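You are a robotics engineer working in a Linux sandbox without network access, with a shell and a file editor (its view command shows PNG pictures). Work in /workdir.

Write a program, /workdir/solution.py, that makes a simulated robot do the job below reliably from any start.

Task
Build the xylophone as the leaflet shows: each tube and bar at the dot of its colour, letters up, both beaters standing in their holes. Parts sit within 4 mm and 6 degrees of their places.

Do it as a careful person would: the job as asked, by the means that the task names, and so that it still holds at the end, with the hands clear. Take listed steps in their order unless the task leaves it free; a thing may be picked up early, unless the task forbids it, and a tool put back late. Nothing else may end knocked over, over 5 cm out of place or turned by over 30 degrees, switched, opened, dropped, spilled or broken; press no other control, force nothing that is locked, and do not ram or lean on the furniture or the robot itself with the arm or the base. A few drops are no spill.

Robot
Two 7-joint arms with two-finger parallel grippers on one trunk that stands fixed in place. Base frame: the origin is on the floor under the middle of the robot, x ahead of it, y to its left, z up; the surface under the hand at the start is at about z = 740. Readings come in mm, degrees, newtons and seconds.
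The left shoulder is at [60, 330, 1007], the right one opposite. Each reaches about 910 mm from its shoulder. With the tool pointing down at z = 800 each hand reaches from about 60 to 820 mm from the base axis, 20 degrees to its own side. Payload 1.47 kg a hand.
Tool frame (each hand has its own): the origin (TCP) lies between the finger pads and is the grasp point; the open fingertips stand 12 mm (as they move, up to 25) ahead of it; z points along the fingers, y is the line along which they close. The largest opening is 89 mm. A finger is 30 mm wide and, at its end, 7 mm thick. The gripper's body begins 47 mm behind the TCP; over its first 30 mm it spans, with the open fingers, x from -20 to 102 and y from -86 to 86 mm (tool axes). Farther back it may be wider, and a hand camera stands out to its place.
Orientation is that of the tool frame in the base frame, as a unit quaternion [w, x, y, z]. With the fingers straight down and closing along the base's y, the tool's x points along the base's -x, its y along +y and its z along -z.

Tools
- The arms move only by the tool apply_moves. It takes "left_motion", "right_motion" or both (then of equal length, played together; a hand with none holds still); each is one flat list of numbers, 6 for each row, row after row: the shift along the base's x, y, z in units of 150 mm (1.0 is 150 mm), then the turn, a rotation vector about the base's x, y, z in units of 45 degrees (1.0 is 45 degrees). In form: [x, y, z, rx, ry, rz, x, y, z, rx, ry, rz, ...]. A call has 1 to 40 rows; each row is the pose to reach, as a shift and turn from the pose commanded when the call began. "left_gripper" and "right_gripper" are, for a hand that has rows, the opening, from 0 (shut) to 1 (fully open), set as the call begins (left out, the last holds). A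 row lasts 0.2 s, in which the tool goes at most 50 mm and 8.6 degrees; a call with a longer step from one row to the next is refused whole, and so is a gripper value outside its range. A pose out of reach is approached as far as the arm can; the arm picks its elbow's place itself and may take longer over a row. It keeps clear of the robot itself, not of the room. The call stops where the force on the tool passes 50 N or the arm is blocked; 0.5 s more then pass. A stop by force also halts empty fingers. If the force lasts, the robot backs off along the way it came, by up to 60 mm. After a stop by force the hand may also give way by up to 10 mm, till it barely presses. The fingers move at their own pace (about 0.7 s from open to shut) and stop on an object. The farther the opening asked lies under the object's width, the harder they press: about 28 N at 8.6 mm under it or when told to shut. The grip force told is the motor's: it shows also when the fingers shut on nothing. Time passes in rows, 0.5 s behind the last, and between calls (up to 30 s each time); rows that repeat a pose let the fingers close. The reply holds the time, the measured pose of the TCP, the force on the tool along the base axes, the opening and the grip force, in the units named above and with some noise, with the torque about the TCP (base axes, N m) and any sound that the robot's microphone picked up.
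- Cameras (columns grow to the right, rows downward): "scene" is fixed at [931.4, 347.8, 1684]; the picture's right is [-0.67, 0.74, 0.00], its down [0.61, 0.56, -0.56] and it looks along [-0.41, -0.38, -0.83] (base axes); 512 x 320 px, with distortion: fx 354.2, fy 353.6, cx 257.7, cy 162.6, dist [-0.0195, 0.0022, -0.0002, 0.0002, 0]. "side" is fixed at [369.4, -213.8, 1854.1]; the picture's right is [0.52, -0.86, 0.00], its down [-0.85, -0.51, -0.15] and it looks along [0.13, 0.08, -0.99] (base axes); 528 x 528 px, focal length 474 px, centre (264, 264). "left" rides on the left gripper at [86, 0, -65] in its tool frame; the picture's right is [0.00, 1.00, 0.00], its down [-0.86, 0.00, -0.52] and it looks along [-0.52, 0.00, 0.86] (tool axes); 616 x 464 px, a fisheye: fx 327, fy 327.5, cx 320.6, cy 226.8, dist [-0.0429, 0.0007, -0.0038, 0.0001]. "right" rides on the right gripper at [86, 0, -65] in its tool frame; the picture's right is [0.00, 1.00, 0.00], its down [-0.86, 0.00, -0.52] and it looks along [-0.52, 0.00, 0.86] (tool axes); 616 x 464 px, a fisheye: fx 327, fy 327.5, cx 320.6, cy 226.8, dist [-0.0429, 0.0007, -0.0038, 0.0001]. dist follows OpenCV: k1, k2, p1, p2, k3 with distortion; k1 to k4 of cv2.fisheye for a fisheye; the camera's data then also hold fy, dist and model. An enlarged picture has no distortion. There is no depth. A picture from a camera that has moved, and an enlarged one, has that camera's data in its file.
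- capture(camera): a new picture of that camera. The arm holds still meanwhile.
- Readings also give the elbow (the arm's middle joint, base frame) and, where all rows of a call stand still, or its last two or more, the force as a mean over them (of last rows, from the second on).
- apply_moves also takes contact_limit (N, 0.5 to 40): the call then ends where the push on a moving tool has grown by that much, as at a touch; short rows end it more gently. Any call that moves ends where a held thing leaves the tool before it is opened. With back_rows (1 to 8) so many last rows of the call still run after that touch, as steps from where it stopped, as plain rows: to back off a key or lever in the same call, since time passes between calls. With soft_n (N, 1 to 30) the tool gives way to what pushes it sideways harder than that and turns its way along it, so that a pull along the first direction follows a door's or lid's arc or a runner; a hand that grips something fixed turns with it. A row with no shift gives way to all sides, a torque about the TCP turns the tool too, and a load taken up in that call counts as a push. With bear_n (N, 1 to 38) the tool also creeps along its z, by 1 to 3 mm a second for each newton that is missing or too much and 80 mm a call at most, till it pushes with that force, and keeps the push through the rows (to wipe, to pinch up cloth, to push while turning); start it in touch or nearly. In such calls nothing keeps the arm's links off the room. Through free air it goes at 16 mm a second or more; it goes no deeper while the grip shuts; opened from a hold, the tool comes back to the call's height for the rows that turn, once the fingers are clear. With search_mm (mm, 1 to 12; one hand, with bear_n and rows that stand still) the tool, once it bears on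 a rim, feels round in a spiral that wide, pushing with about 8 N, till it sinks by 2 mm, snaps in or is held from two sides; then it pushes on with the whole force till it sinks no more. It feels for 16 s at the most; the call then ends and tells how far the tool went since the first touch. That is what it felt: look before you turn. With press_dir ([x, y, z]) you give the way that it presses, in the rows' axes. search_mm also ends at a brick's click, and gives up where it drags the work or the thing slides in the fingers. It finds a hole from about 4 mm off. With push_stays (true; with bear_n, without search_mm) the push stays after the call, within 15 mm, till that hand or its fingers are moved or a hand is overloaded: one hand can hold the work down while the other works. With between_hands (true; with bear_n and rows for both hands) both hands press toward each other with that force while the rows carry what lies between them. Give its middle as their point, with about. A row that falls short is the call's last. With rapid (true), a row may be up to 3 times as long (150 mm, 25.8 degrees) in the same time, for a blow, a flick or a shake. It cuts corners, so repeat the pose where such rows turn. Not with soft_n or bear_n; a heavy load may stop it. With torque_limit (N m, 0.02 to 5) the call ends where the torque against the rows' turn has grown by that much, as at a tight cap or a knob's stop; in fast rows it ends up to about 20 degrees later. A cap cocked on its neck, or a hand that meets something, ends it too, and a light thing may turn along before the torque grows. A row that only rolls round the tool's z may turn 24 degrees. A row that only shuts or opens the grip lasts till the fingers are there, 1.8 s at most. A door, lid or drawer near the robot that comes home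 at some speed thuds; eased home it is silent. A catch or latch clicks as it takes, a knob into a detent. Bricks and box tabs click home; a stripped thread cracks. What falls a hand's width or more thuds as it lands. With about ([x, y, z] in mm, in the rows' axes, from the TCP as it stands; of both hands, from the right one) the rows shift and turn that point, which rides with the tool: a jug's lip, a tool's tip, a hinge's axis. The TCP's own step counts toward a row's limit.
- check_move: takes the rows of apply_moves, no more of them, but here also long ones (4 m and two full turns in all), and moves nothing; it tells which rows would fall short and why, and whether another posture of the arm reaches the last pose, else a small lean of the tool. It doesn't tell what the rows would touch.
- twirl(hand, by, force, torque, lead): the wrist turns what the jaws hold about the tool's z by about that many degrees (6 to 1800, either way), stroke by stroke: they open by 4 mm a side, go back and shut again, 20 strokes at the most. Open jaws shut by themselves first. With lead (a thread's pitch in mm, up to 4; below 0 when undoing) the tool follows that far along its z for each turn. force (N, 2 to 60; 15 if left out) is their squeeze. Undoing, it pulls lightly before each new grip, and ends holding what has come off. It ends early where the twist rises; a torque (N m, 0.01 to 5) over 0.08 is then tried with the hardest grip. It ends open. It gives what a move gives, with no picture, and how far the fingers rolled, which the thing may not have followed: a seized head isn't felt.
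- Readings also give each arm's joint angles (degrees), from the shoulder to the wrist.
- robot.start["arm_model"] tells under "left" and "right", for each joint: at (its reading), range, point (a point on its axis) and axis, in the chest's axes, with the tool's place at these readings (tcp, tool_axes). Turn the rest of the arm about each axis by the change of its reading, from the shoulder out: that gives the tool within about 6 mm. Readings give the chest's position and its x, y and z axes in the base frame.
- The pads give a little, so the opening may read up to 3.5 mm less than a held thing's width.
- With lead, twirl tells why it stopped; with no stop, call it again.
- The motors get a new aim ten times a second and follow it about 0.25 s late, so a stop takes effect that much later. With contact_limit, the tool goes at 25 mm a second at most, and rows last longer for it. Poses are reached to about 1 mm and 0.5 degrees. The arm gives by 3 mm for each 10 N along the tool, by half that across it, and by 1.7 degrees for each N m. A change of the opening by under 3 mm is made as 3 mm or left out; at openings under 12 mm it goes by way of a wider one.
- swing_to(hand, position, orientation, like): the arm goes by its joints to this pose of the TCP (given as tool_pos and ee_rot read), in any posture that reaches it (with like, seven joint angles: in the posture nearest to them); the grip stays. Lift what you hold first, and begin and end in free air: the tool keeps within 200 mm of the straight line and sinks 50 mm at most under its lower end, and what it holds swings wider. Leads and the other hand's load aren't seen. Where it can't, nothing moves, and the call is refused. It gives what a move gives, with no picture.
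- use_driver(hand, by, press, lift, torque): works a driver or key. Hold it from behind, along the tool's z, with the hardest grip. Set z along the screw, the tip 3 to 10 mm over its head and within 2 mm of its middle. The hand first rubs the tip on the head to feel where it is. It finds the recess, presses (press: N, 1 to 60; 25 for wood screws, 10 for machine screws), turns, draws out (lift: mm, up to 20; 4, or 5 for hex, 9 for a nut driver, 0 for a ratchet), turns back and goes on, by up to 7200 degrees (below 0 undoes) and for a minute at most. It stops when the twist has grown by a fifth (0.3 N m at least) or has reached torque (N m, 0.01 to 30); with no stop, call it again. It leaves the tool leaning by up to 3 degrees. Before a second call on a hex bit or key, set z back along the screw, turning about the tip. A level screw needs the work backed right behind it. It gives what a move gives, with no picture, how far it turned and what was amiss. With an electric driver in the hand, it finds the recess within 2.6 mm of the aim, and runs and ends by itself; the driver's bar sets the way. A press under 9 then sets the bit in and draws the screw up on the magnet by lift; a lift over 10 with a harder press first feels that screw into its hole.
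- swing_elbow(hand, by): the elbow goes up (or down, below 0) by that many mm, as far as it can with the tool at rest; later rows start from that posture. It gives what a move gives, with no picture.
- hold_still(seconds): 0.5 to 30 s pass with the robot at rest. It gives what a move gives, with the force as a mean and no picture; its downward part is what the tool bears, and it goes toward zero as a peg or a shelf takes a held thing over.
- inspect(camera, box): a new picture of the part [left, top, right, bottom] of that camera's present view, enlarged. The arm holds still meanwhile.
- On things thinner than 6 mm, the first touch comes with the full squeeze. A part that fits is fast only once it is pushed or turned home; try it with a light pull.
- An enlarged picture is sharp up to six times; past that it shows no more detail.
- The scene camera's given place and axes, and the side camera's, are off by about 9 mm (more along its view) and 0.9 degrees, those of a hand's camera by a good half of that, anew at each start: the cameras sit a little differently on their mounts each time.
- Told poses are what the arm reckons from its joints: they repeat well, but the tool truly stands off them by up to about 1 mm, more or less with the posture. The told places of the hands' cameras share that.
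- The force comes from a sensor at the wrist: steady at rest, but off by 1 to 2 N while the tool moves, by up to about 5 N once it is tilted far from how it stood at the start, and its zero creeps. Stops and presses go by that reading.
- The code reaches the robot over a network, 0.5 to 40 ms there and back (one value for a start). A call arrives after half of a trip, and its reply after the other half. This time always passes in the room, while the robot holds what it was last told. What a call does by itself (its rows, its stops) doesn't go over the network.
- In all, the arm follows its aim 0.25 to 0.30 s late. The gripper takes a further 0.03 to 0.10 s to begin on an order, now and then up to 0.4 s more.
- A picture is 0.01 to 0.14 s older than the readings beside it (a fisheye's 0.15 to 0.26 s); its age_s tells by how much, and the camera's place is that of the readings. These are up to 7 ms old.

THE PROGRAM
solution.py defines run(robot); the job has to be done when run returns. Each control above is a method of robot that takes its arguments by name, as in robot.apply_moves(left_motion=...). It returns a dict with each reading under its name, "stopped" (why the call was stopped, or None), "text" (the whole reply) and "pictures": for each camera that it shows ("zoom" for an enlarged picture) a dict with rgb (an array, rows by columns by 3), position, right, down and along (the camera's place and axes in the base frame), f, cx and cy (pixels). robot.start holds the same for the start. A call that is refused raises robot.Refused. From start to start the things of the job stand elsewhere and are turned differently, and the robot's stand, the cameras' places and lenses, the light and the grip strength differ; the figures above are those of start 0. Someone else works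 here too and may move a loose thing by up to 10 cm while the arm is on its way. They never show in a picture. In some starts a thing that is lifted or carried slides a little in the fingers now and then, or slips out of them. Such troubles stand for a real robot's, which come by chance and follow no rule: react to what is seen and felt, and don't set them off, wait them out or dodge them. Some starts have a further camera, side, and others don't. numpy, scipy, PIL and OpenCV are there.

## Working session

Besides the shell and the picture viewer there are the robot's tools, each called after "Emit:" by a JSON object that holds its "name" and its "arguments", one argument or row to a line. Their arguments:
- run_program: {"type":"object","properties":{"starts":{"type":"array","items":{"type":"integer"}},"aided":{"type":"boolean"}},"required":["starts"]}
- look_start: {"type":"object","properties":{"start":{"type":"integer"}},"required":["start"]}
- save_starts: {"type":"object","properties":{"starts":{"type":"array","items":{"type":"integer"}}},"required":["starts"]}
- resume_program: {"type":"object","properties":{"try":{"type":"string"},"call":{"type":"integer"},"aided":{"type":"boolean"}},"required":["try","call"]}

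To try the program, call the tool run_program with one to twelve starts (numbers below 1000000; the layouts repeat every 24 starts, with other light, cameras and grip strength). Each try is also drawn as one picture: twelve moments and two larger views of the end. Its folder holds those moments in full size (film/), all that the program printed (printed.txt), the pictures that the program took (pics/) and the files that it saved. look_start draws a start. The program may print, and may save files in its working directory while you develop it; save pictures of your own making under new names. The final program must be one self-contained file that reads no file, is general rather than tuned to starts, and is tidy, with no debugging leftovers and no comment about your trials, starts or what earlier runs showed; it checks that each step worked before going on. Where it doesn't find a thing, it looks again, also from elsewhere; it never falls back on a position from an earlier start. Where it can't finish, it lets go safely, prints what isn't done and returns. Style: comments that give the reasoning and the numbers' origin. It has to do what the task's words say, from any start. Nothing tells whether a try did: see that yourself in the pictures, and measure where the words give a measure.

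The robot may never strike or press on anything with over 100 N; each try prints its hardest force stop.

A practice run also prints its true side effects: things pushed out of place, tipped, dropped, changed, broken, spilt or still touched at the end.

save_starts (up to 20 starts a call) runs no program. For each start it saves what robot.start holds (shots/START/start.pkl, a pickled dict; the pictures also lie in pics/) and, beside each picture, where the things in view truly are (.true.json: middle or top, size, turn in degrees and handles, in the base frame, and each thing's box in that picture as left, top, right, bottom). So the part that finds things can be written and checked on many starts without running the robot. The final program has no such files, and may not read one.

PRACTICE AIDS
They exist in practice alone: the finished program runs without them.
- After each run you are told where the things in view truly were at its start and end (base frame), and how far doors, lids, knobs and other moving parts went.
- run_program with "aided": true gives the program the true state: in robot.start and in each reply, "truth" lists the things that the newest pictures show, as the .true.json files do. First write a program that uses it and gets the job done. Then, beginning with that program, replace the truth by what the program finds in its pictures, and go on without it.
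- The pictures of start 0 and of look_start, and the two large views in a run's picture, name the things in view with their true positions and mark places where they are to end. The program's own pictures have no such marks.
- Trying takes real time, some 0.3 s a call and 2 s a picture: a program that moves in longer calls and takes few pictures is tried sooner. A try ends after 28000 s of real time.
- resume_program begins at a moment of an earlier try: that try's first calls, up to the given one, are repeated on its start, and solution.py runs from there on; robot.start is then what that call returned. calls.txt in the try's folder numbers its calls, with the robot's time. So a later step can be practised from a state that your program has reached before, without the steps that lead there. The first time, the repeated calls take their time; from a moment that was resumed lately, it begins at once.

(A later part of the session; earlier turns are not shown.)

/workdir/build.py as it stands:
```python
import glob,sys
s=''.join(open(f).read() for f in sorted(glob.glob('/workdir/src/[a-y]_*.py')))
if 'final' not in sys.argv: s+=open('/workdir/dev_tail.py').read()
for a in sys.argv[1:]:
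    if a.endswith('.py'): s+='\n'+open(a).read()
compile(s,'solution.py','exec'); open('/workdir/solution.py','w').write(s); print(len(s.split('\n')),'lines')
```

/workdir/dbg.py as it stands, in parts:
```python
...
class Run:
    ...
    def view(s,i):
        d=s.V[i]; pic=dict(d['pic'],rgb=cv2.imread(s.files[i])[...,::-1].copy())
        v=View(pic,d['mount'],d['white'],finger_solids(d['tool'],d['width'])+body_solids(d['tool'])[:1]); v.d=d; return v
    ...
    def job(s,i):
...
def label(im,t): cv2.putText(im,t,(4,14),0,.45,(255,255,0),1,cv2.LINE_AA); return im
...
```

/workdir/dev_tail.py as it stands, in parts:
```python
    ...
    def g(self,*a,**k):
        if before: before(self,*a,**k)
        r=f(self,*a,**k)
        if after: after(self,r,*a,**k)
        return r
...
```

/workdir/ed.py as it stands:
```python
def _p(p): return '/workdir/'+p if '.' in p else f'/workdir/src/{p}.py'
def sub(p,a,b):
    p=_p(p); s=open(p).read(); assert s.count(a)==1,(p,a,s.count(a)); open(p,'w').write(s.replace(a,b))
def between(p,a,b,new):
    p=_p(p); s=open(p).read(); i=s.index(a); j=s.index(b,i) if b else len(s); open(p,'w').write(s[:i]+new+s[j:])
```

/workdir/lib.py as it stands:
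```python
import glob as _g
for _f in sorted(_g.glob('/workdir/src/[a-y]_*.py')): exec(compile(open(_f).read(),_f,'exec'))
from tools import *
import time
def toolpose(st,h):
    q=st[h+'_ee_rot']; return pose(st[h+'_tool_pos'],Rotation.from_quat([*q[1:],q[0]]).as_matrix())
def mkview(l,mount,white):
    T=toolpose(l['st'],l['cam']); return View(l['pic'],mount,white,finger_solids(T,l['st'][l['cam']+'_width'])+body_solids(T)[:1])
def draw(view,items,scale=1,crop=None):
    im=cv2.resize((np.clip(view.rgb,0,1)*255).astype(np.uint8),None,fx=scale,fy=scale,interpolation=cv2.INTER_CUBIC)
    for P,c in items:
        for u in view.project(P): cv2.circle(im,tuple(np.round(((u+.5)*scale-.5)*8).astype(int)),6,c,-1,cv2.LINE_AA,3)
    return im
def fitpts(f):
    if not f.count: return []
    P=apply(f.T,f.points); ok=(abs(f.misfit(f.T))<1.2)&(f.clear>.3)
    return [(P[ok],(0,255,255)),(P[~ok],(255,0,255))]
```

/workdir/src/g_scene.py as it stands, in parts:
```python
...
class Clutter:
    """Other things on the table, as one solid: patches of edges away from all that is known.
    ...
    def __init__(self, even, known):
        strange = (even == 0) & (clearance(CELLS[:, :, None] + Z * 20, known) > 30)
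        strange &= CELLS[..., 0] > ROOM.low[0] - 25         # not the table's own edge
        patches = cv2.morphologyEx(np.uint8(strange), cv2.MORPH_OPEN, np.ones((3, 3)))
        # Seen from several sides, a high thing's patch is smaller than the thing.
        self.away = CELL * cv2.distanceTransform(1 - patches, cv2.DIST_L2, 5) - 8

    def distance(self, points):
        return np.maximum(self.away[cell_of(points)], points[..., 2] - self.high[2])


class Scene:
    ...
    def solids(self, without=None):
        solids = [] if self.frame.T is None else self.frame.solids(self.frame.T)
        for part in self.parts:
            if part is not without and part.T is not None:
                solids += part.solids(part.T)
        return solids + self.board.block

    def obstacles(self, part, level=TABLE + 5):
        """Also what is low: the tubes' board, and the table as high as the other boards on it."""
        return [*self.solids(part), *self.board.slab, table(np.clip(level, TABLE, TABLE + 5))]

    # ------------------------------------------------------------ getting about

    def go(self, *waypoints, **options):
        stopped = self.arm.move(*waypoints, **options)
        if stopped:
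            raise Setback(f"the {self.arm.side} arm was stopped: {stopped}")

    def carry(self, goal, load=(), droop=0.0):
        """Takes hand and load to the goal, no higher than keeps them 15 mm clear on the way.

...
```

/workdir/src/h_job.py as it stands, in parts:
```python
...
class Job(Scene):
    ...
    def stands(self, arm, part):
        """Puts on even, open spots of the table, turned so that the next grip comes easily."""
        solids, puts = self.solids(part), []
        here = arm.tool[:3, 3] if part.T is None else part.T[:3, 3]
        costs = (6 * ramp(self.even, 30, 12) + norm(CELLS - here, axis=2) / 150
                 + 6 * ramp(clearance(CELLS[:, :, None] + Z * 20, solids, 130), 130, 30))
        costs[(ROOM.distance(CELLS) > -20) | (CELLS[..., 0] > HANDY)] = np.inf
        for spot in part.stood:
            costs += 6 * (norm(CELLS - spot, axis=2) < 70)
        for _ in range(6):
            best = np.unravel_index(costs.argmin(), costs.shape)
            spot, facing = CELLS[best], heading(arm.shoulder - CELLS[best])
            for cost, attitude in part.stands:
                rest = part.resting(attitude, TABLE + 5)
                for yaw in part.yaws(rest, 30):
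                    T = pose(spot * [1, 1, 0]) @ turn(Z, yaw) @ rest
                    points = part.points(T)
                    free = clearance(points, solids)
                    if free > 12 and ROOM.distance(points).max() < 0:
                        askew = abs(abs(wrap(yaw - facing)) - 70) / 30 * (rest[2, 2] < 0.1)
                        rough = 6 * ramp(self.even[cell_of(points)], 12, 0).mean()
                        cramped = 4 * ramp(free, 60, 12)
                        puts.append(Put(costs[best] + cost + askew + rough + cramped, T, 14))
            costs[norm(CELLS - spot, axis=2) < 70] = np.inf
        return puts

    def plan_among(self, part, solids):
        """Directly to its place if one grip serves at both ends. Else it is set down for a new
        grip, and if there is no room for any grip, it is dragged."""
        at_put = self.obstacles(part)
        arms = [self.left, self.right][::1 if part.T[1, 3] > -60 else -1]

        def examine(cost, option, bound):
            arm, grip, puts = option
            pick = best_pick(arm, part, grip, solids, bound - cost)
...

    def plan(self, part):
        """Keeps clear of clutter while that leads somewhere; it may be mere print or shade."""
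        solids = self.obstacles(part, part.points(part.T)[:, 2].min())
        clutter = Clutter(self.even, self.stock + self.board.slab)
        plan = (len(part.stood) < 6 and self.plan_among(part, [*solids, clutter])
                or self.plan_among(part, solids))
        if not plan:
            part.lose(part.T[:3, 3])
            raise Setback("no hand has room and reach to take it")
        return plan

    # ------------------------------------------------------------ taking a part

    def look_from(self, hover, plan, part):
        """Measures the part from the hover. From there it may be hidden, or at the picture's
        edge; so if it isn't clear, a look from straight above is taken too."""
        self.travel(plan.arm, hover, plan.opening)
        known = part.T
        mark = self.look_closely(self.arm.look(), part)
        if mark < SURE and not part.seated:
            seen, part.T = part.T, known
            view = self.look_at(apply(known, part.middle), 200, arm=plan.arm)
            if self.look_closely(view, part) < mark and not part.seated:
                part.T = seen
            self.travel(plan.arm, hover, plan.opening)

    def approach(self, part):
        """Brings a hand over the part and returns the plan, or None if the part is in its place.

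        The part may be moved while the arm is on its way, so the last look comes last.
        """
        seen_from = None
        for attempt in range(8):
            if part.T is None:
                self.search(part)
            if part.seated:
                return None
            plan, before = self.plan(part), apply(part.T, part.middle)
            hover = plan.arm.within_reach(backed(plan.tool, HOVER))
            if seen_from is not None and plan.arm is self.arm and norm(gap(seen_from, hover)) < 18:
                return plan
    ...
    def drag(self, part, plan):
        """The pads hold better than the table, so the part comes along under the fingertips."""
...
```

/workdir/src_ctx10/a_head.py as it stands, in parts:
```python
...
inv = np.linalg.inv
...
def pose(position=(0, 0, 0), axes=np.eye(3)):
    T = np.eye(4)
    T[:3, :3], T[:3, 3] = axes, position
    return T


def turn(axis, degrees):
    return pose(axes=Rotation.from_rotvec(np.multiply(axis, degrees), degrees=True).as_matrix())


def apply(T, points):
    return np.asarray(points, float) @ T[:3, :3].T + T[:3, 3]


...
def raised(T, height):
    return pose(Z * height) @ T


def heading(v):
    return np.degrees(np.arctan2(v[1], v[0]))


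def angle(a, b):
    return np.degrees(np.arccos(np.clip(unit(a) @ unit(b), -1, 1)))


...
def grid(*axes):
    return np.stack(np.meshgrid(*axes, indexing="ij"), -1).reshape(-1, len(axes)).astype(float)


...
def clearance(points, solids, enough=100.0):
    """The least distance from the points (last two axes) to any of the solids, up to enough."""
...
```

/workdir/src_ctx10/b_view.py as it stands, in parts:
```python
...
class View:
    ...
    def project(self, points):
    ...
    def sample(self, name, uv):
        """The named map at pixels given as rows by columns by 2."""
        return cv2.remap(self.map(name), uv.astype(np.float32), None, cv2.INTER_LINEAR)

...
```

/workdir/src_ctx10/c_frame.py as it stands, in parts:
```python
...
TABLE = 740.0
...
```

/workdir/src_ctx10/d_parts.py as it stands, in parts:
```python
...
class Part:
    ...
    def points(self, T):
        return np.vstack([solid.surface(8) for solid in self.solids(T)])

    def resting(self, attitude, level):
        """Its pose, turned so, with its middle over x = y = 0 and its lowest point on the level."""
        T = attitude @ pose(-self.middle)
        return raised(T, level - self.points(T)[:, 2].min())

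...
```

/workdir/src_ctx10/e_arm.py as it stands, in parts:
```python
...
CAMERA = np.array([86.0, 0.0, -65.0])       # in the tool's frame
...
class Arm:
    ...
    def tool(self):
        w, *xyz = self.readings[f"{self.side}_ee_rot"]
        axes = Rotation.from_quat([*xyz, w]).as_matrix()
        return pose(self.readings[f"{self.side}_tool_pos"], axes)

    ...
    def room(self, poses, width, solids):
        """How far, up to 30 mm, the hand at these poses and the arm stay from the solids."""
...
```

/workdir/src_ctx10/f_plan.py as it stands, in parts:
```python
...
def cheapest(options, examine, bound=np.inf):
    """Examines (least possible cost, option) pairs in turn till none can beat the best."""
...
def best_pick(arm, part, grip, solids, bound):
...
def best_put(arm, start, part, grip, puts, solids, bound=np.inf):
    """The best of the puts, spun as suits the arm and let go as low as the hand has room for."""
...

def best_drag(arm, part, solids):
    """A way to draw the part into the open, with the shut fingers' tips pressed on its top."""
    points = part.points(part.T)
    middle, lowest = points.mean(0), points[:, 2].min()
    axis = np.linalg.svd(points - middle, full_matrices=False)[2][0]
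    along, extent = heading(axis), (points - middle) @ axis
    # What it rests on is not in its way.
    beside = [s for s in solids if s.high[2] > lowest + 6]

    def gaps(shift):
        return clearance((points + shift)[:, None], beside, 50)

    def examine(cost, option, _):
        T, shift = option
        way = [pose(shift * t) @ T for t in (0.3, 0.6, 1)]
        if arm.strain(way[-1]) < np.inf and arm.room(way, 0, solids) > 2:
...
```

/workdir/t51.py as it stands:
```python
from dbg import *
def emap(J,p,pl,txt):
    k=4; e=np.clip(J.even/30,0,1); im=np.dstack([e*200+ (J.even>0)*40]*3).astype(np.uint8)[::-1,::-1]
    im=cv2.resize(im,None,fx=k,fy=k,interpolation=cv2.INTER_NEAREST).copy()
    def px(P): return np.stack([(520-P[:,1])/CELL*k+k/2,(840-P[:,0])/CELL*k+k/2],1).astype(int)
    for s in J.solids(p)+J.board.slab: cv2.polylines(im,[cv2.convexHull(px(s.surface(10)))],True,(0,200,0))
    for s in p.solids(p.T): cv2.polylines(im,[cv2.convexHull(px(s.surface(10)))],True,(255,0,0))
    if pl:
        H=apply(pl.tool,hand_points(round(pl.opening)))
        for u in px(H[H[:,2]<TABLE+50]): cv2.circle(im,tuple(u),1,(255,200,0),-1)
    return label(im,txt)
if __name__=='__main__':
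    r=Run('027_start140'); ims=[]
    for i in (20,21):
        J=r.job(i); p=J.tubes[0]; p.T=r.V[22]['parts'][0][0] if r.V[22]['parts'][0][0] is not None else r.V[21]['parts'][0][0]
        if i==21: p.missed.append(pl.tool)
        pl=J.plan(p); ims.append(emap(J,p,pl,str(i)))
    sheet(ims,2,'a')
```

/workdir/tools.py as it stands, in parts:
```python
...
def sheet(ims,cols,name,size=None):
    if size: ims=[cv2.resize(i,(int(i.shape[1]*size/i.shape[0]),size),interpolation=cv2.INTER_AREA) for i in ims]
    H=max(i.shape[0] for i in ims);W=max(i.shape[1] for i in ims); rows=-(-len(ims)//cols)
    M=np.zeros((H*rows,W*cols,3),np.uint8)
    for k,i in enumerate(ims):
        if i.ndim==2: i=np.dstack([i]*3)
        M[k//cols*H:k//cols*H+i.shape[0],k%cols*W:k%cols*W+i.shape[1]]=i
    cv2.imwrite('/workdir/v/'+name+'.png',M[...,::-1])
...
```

```bash
cd /workdir; export OMP_NUM_THREADS=1; cat > t54.py <<'E'
# falls near the clutter, with the real maps
from t51 import *
import collections
RUNS=[os.path.basename(d) for d in sorted(glob.glob('runs/027_*'))+sorted(glob.glob('runs/025_*'))]
def settle(p,T):
    c=apply(T,p.middle)
    if isinstance(p,Bar):
        A=np.eye(4) if T[2,2]>0 else turn(Y,180); yaw=heading(T[:3,1])-90
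    else:
        A=np.eye(4) if T[2,2]>.95 else p.attitudes[1]; yaw=heading(T[:3,2])
    return pose((*c[:2],0))@turn(Z,yaw)@p.resting(A,TABLE)
def onboard(J,p,T):
    return raised(T,15) if J.board.slab[0].distance(np.r_[p.points(T).mean(0)[:2],745])<0 else T
def case(seed,kinds):
    rng=np.random.default_rng(seed); r=Run(RUNS[rng.integers(24)])
    ids=[int(x) for x in dict.fromkeys(re.findall(r' spot v(\d+)',open(r.dir+'/log.txt').read().split('INSTALL')[0]))]
    J=r.job(max(ids)+2); J.grip=None
    for a in (J.left,J.right):
        x,y,z,w=Rotation.from_matrix(a.home[:3,:3]).as_quat(); a.readings.update({a.side+'_tool_pos':a.home[:3,3],a.side+'_ee_rot':[w,x,y,z]})
    k={'t':rng.integers(0,6),'b':rng.integers(6,12),'m':rng.integers(12,14)}[kinds[rng.integers(len(kinds))]]
    for p in J.parts[:k]: p.T=J.frame.T@p.place; p.seated=True
    p=J.parts[k]; C=Clutter(J.even,J.stock+J.board.slab)
    if not J.board.slab: return None
    for _ in range(3000):
        xy=(rng.uniform(480,780),rng.uniform(250,500)) if not 5<k<12 else (rng.uniform(480,800),rng.uniform(-350,0))
        p.T=pose((*xy,0))@turn(Z,rng.uniform(0,360))@p.resting(p.attitudes[0 if 5<k<12 else 1],TABLE); P=p.points(p.T)
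        c=clearance(P,[C])
        if clearance(P,J.solids(p)+J.board.slab)>-.1 and P[:,0].min()>470 and P[:,0].max()<830 and -7<c<30: return r,J,p,C
def arm_at(pl):
    arm=pl.arm; x,y,z,w=Rotation.from_matrix(pl.tool[:3,:3]).as_quat(); arm.readings.update({arm.side+'_tool_pos':pl.tool[:3,3],arm.side+'_ee_rot':[w,x,y,z]})
def play(J,p,C,ims=None,txt=''):
    seq=''
    for _ in range(8):
        keep=p.T
        try: pl=J.plan(p)
        except Setback: seq+='!'; p.T=keep; break
        ex=pl.arm.room([pl.tool],pl.opening if pl.grip else 0,[C])<0
        if ims is not None and (not seq or ex): ims.append(emap(J,p,pl,txt+' '+seq+('D' if not pl.grip else 'S' if pl.stands else 'P'))[:,:460].copy())
        if pl.grip and not pl.stands: seq+='p' if ex else 'P'; break
        if pl.grip:
            seq+='s' if ex else 'S'; T0=p.T; p.T=None; arm_at(pl)
            put=best_put(pl.arm,pl.tool,p,pl.grip,pl.stands,J.obstacles(p)); p.T=onboard(J,p,settle(p,put.goal)) if put else T0; p.stood.append(apply(p.T,p.middle)); seq+='' if put else '?'
        else: seq+='d' if ex else 'D'; p.stood+=[apply(p.T,p.middle)+pl.drag*t for t in (0,1)]; p.T=pose(pl.drag)@p.T
    return seq
if __name__=='__main__':
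  res=[]; t0=time.time(); seed=int(sys.argv[1]); ims=[]
  while time.time()-t0<float(sys.argv[3]):
    seed+=1; c=case(seed,sys.argv[2])
    if not c: continue
    r,J,p,C=c; t1=time.time(); im=[]; seq=play(J,p,C,im,f'{seed} {p.name}'); res.append(seq)
    if seq not in('P','SP'): ims+=im[:2]
    print(seed,p.name,seq,round(time.time()-t1),flush=True)
  print(collections.Counter(res))
  if ims: sheet(ims[:16],4,'a'+sys.argv[2])
E
cat > t55.py <<'E'
from t54 import *
r=Run('027_start140'); J=r.job(20); p=J.tubes[0]; p.T=r.V[21]['parts'][0][0]; C=Clutter(J.even,J.stock+J.board.slab); ims=[]
print(play(J,p,C,ims)); sheet(ims,2,'a')
E
python3 t55.py; (python3 t54.py 0 t 400 > o1.txt 2>&1 &) ; python3 t54.py 1000 m 400 > o2.txt 2>&1; sleep 45; cat o1.txt o2.txt
```

```text
SDDSp
1 green tube SP 2
2 orange tube DDDSP 8
3 red tube DDDDDP 10
4 purple tube SP 2
5 blue tube P 1
6 green tube DSP 3
7 green tube SP 2
8 orange tube SP 2
9 purple tube SSSDDp 11
10 purple tube P 1
11 red tube SP 1
12 orange tube DDDp 7
13 purple tube SP 2
14 blue tube p 3
15 blue tube SP 2
16 green tube SDDDp 10
17 purple tube SSP 6
18 yellow tube DSSSSP 14
19 yellow tube SSP 3
20 orange tube DDSSSSP 15
21 blue tube SSP 4
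22 yellow tube DDDSP 9
23 blue tube P 1
24 orange tube SSSp 7
25 red tube DSDDp 10
26 yellow tube SP 2
27 blue tube SP 2
28 purple tube SSP 5
29 red tube DDDsSP 10
30 orange tube SSSSSP 9
31 purple tube SSP 4
32 red tube SDDDp 12
33 yellow tube SP 2
34 red tube DSP 3
35 yellow tube SSP 3
36 orange tube DDDSp 7
37 blue tube DSP 3
38 yellow tube P 0
39 green tube SSP 5
40 blue tube DSP 4
41 purple tube P 2
42 blue tube SP 1
43 green tube SDDDp 8
44 red tube SSP 3
45 green tube SP 2
46 purple tube SSP 5
47 blue tube P 0
48 yellow tube p 2
49 yellow tube DSP 3
50 blue tube SSP 4
51 purple tube SDSP 8
52 green tube SSP 5
53 red tube SP 2
54 orange tube SSP 5
55 blue tube SP 2
56 blue tube SSP 5
57 blue tube DP 2
58 orange tube SDDDp 10
59 green tube DP 2
60 orange tube SSDSP 8
61 yellow tube DP 3
62 green tube DDSDp 7
63 green tube SSDp 9
64 purple tube DDDp 6
65 red tube P 1
66 purple tube SP 2
67 yellow tube DDSP 5
68 yellow tube DDDp 5
69 green tube P 0
70 yellow tube DDDp 7
71 orange tube DSP 3
72 purple tube SP 2
73 yellow tube SSP 4
74 purple tube P 2
75 orange tube DSP 6
76 blue tube P 0
77 blue tube P 1
78 yellow tube DDSP 5
79 purple tube DP 2
80 blue tube P 1
81 yellow tube DDSSSSSS 15
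82 purple tube DSP 4
83 orange tube DDSP 6
84 blue tube SSP 6
Counter({'SP': 16, 'SSP': 15, 'P': 12, 'DSP': 8, 'DDDp': 4, 'SDDDp': 4, 'DP': 4, 'DDSP': 3, 'DDDSP': 2, 'p': 2, 'DDDDDP': 1, 'SSSDDp': 1, 'DSSSSP': 1, 'DDSSSSP': 1, 'SSSp': 1, 'DSDDp': 1, 'DDDsSP': 1, 'SSSSSP': 1, 'DDDSp': 1, 'SDSP': 1, 'SSDSP': 1, 'DDSDp': 1, 'SSDp': 1, 'DDSSSSSS': 1})
1001 beater 1 SDP 4
1002 beater 1 SDP 4
1003 beater 1 P 0
1004 beater 1 SDP 3
1005 beater 2 P 0
1006 beater 2 P 0
1007 beater 2 SP 2
1008 beater 2 DDDp 5
1009 beater 1 DDSP 4
1010 beater 2 P 0
1011 beater 2 SDP 3
1012 beater 2 SSP 3
1013 beater 1 DP 2
1014 beater 2 SDP 4
1015 beater 2 SP 2
1016 beater 1 SP 2
1017 beater 2 SP 2
1018 beater 1 SP 1
1019 beater 1 SP 1
1020 beater 1 P 0
1021 beater 1 SSP 2
1022 beater 2 SP 1
1023 beater 2 SDP 4
1024 beater 1 SP 2
1025 beater 2 SP 2
1026 beater 2 DP 2
1027 beater 2 SDP 4
1028 beater 1 SP 2
1029 beater 2 p 2
1030 beater 1 SP 1
1031 beater 2 SDP 4
1032 beater 1 SP 2
1033 beater 2 SP 3
1034 beater 1 SDP 4
1035 beater 1 P 0
1036 beater 2 SDP 4
1037 beater 1 DDSP 5
1038 beater 1 SP 2
1039 beater 1 SP 1
1040 beater 2 p 2
1041 beater 1 SP 1
1042 beater 1 DSP 4
1043 beater 1 SP 2
1044 beater 2 SDP 3
1045 beater 1 DSP 3
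1046 beater 2 DSP 4
1047 beater 1 SP 2
1048 beater 1 DSP 4
1049 beater 2 SSP 3
1050 beater 1 SP 1
1051 beater 1 SP 2
1052 beater 1 P 0
1053 beater 1 SDP 3
1054 beater 2 DSP 3
1055 beater 1 SP 2
1056 beater 1 SP 2
1057 beater 1 DDDp 6
1058 beater 1 P 0
1059 beater 1 SP 2
1060 beater 1 SP 2
1061 beater 2 SP 2
1062 beater 1 P 0
1063 beater 2 P 0
1064 beater 1 SP 2
1065 beater 1 P 0
1066 beater 2 SP 2
1067 beater 2 P 0
1068 beater 2 SDP 3
1069 beater 2 DP 2
1070 beater 2 SP 2
1071 beater 2 P 0
1072 beater 2 SP 1
1073 beater 2 SP 2
1074 beater 1 SP 1
1075 beater 2 SDP 3
1076 beater 1 SP 2
1077 beater 1 SP 3
1078 beater 1 P 0
1079 beater 2 P 0
1080 beater 2 SDP 3
1081 beater 2 SP 1
1082 beater 1 P 0
1083 beater 2 P 0
1084 beater 1 DSDP 5
1085 beater 1 P 0
1086 beater 1 P 0
1087 beater 1 SP 2
1088 beater 1 P 0
1089 beater 2 P 0
1090 beater 1 SSP 3
1091 beater 1 SP 2
1092 beater 1 P 0
1093 beater 2 P 0
1094 beater 1 DP 2
1095 beater 1 DP 2
1096 beater 2 DP 2
1097 beater 2 DP 2
1098 beater 1 SP 2
1099 beater 2 DP 2
1100 beater 1 SP 1
1101 beater 1 SP 1
1102 beater 1 SP 1
1103 beater 2 P 0
1104 beater 1 SDP 4
1105 beater 2 SP 2
1106 beater 2 DP 2
1107 beater 2 SP 2
1108 beater 2 P 0
1109 beater 1 P 0
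1110 beater 2 SP 2
1111 beater 2 DP 2
1112 beater 2 SP 2
1113 beater 1 SP 2
1114 beater 2 P 0
1115 beater 2 SDP 3
1116 beater 2 P 0
1117 beater 2 SP 2
1118 beater 2 P 0
1119 beater 2 SP 1
1120 beater 2 SP 1
1121 beater 2 SDP 3
1122 beater 1 SP 1
1123 beater 1 SP 1
1124 beater 1 SDP 4
1125 beater 1 P 0
1126 beater 2 SDP 3
1127 beater 2 P 0
1128 beater 1 P 0
1129 beater 2 SP 1
1130 beater 1 DP 2
1131 beater 1 p 2
1132 beater 1 SP 2
1133 beater 2 SP 2
1134 beater 1 P 0
1135 beater 2 SP 1
1136 beater 1 p 2
1137 beater 2 P 0
1138 beater 2 SP 2
1139 beater 1 p 2
1140 beater 1 P 0
1141 beater 1 P 0
1142 beater 1 P 0
1143 beater 1 SP 1
1144 beater 1 DP 2
1145 beater 1 SP 2
1146 beater 2 P 0
1147 beater 2 SDP 4
1148 beater 2 SP 1
1149 beater 2 SP 2
1150 beater 2 SP 1
1151 beater 1 SP 2
1152 beater 1 SDP 4
1153 beater 2 DSP 3
1154 beater 1 SDP 3
1155 beater 2 SP 2
1156 beater 1 SDP 4
1157 beater 2 p 2
1158 beater 2 P 0
1159 beater 2 P 0
1160 beater 2 SP 2
1161 beater 2 SP 2
1162 beater 1 SP 2
1163 beater 2 SP 2
1164 beater 2 SDP 3
1165 beater 2 P 0
1166 beater 2 SP 2
1167 beater 1 SP 2
1168 beater 2 SP 1
1169 beater 2 SDP 3
1170 beater 2 DP 1
1171 beater 2 SP 1
1172 beater 1 SP 2
1173 beater 1 SDP 4
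1174 beater 2 SP 2
1175 beater 1 P 0
1176 beater 1 P 0
1177 beater 2 DP 2
1178 beater 1 SP 2
1179 beater 1 SP 1
1180 beater 2 P 0
1181 beater 2 SP 2
1182 beater 1 P 0
1183 beater 1 SP 2
1184 beater 2 SDP 3
1185 beater 1 SDP 4
1186 beater 1 DP 2
1187 beater 1 SP 2
1188 beater 2 SP 2
1189 beater 1 DSP 3
1190 beater 2 P 0
1191 beater 2 P 0
1192 beater 2 P 0
1193 beater 1 P 0
1194 beater 1 P 0
1195 beater 1 SP 1
1196 beater 1 P 0
1197 beater 1 SP 2
1198 beater 2 SP 1
1199 beater 1 p 2
1200 beater 1 SP 2
1201 beater 1 DDDp 6
1202 beater 1 P 0
1203 beater 2 SP 3
1204 beater 1 P 0
1205 beater 1 P 0
1206 beater 2 P 0
1207 beater 1 SP 2
1208 beater 2 P 0
1209 beater 1 SP 2
1210 beater 1 SP 2
Counter({'SP': 86, 'P': 56, 'SDP': 29, 'DP': 15, 'p': 7, 'DSP': 7, 'SSP': 4, 'DDDp': 3, 'DDSP': 2, 'DSDP': 1})
```

```bash
cd /workdir; export OMP_NUM_THREADS=1; sed -i 's/if ims is not None and (not seq or ex):/if ims is not None:/' t54.py; cat > t55.py <<'E'
from t54 import *
ims=[]
for a in sys.argv[1:]:
    if a=='140':
        r=Run('027_start140'); J=r.job(20); p=J.tubes[0]; p.T=r.V[21]['parts'][0][0]; C=Clutter(J.even,J.stock+J.board.slab)
    else: r,J,p,C=case(int(a),'t' if int(a)<1000 else 'm')
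    im=[]; print(a,play(J,p,C,im,a)); ims+=(im+[im[0]*0]*4)[:4]
sheet(ims,4,'a')
E
python3 t55.py 140 3 30 16
```

```text
140 SDDSp
3 DDDDDP
30 SSSSSP
16 SDDDp
```

View /workdir/v/a.png

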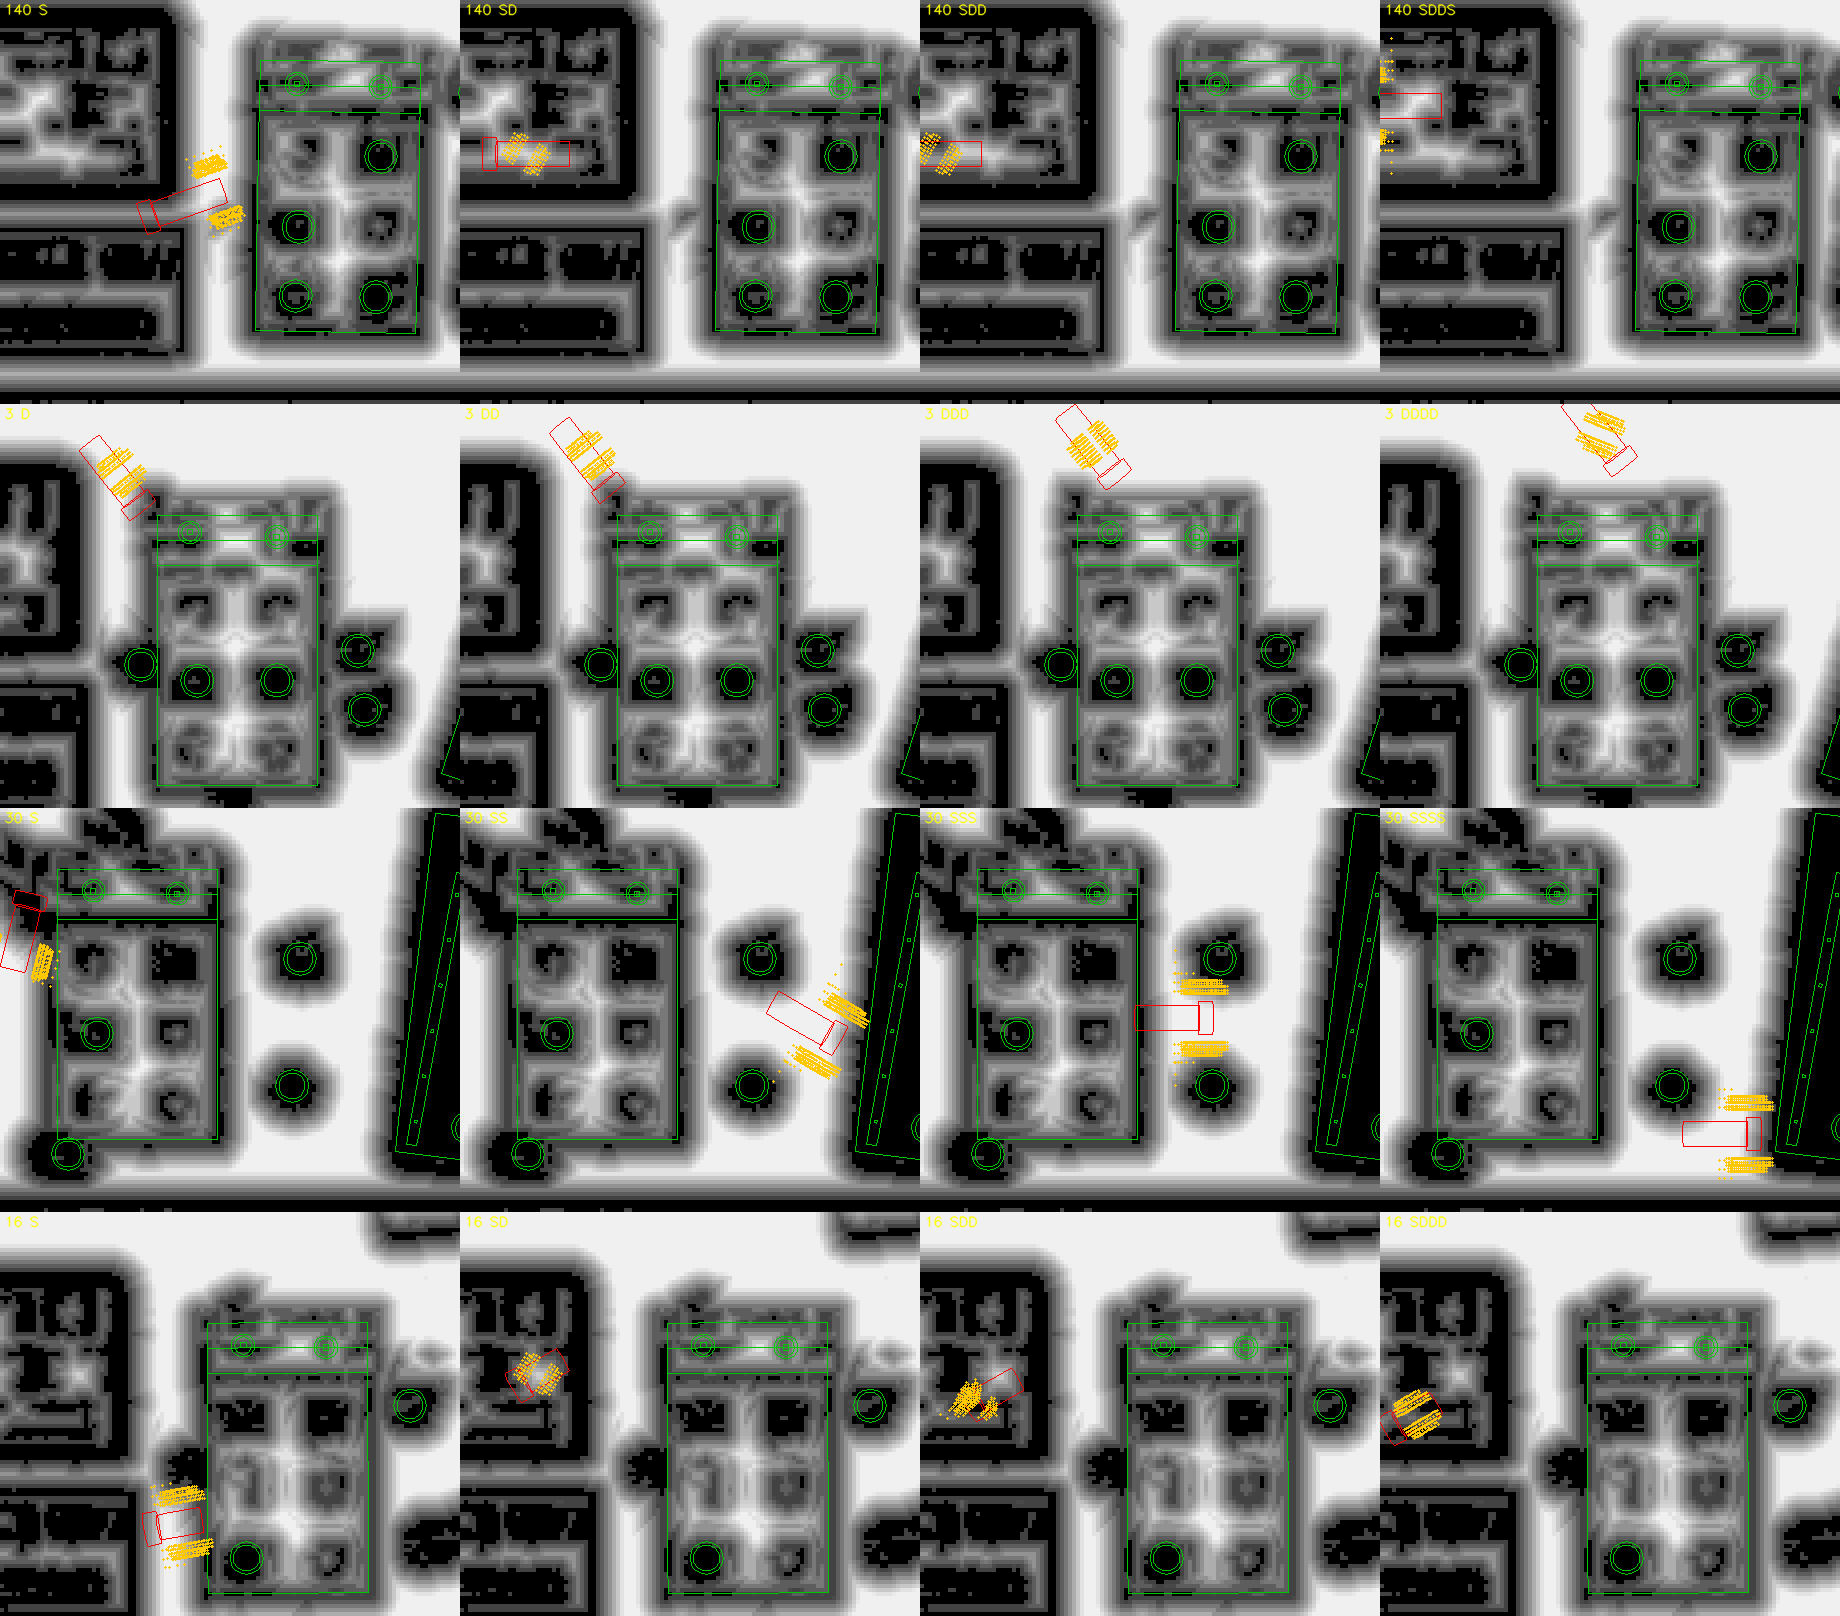

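```bash
cd /workdir; export OMP_NUM_THREADS=1; cat > t56.py <<'E'
from dbg import *
r=Run('027_start140'); ims=[]
for i in (18,22,24,27,31,33,35,39,41):
    v=r.view(i); G=grid(np.arange(700,450,-.7),np.arange(680,330,-.7),[765]).reshape(358,-1,3)
    ims.append(label((np.clip(v.sample('rgb',v.project(G))*1.3,0,1)*255).astype(np.uint8),str(i)))
sheet(ims,3,'a')
E
python3 t56.py
```

```text
(no output)
```

View /workdir/v/a.png

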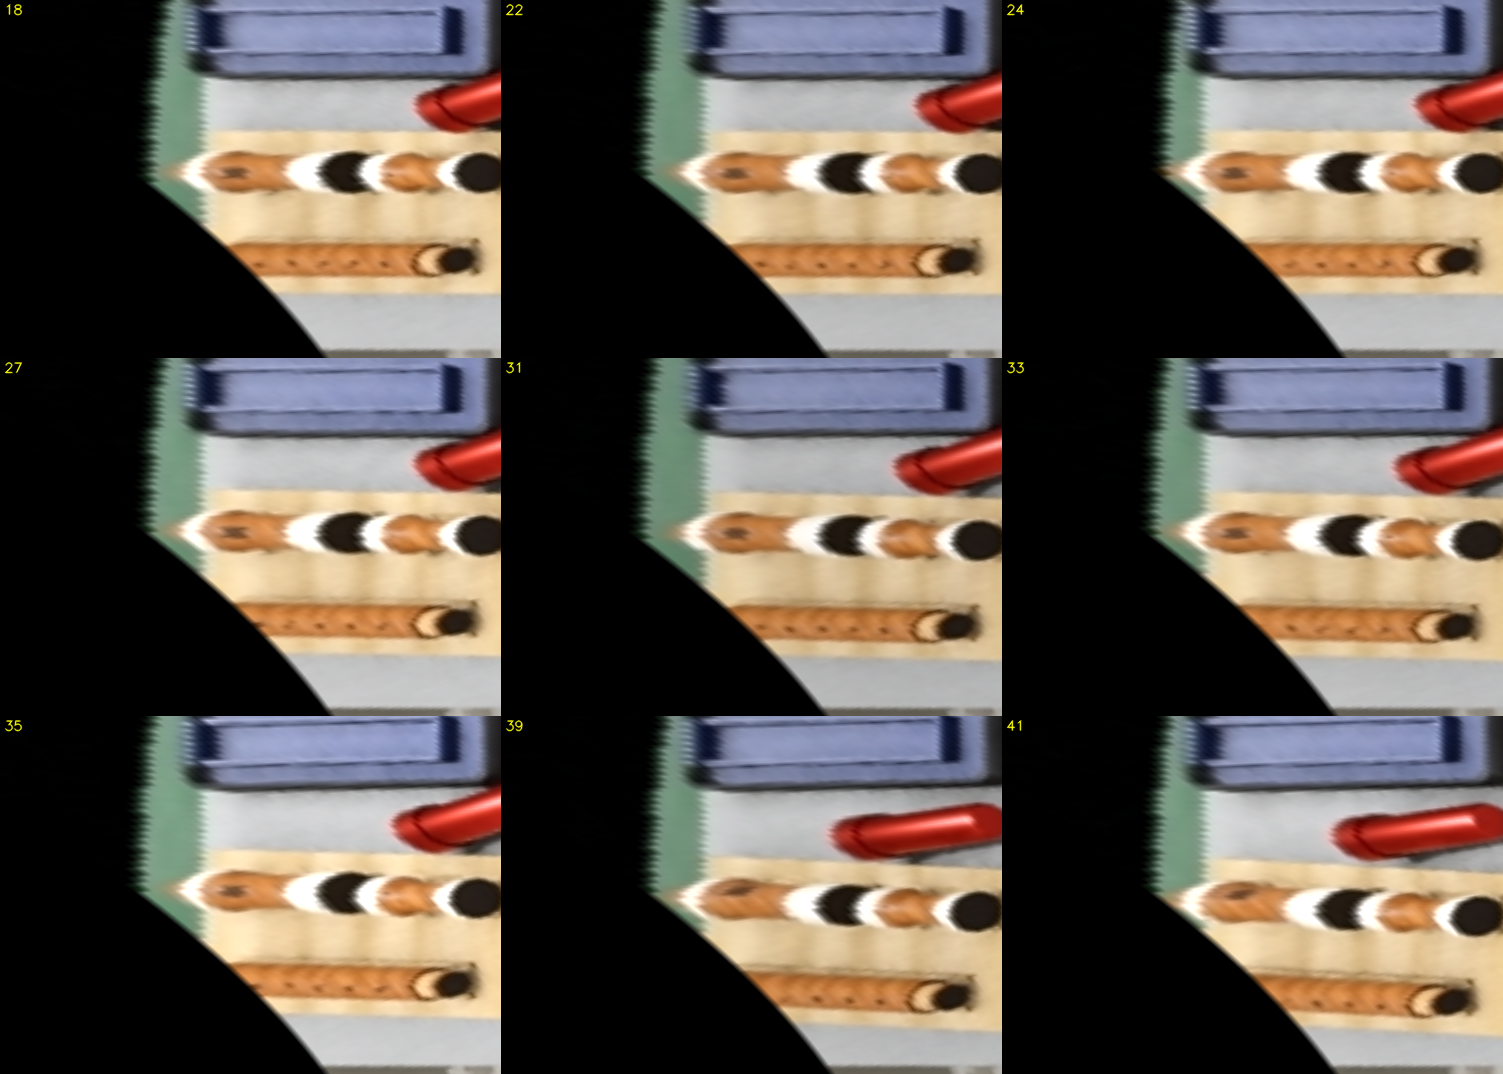

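```bash
cd /workdir; export OMP_NUM_THREADS=1; python3 - <<'E'
from ed import *
sub('g_scene','''        patches = cv2.morphologyEx(np.uint8(strange), cv2.MORPH_OPEN, np.ones((3, 3)))
''','''        # Mere lines are dropped, and the even spots within a thing, such as a tray, are filled.
        patches = cv2.morphologyEx(np.uint8(strange), cv2.MORPH_OPEN, np.ones((3, 3)))
        patches = cv2.morphologyEx(patches, cv2.MORPH_CLOSE, np.ones((19, 19)))
''')
sub('g_scene','''    # ------------------------------------------------------------ getting about
''','''    def clutter(self):
        return Clutter(self.even, self.stock + self.board.slab)

    # ------------------------------------------------------------ getting about
''')
sub('h_job','''        solids, puts = self.solids(part), []
''','''        solids, puts = [*self.solids(part), self.clutter()], []
''')
between('h_job','    def plan_among(self, part, solids):','        if not plan:','''    def plan(self, part):
        """Directly to its place if one grip serves at both ends. Else it is set down for a new
        grip, and if there is no room for any grip, it is dragged."""
        known = self.obstacles(part, part.points(part.T)[:, 2].min())
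        at_put, clutter = self.obstacles(part), self.clutter()
        arms = [self.left, self.right][::1 if part.T[1, 3] > -60 else -1]

        def examine(cost, option, bound):
            arm, grip, solids, puts = option
            pick = best_pick(arm, part, grip, solids, bound - cost)
            if pick is None:
                return None
            cost += pick.cost
            put = best_put(arm, pick.tool, part, grip, puts, at_put, bound - cost)
            stands = None if puts is places else puts
            return put and pick._replace(cost=cost + put.cost, stands=stands)

        def directly(solids):
            # To line a part up, the camera has to look down on it, and between the fingers.
            sighted = [g for g in grips if g.span > 10
                       and angle(apply(inv(g.T), CAMERA) - part.leads.mean(0), Z) < 50]
            return cheapest([(grip.cost + 6 * (arm is arms[1]), (arm, grip, solids, places))
                             for arm in arms for grip in sighted], examine)

        def by_a_stand(arm, solids):
            stands = self.stands(arm, part)
            return cheapest([(grip.cost, (arm, grip, solids, stands)) for grip in grips], examine)

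        def by_a_grip(solids):
            return directly(solids) or by_a_stand(arms[0], solids) or by_a_stand(arms[1], solids)

        def by_a_drag():
            return (best_drag(arms[0], part, known, clutter)
                    or best_drag(arms[1], part, known, clutter))

        grips, places = part.grips(), self.places(part)
        # Something unknown may be in the fingers' way, so every third try is a drag. Clutter may
        # be low, or mere print; so where the hand can't keep clear of it, it feels its way.
        plan = (part.fumbles % 3 == 2 and by_a_drag()
                or len(part.stood) < 4 and by_a_grip([*known, clutter])
                or by_a_grip(known) or by_a_drag())
''')
sub('f_plan','def best_drag(arm, part, solids):','def best_drag(arm, part, solids, clutter):')
sub('f_plan','beside = [s for s in solids if s.high[2] > lowest + 6]','beside = [s for s in (*solids, clutter) if s.high[2] > lowest + 6]')
E
python3 build.py; cat > t52.py <<'E'
from dbg import *
ims=[]
for d in sorted(glob.glob('runs/027_*'))+sorted(glob.glob('runs/025_*')):
    r=Run(os.path.basename(d)); 
    ids=[int(x) for x in dict.fromkeys(re.findall(r' spot v(\d+)',open(r.dir+'/log.txt').read().split('INSTALL')[0]))]
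    J=r.job(max(ids)+3)
    e=np.clip(J.even/30,0,1); im=np.dstack([e*200+(J.even>0)*40]*3).astype(np.uint8); im[J.clutter().away<0,0]=255;im[J.clutter().away<0,1:]//=2
    im=cv2.resize(im[::-1,::-1],None,fx=2,fy=2,interpolation=cv2.INTER_NEAREST).copy()
    ims.append(label(im,d[-3:]))
sheet(ims,4,'a')
E
python3 t52.py
```

```text
2220 lines
```

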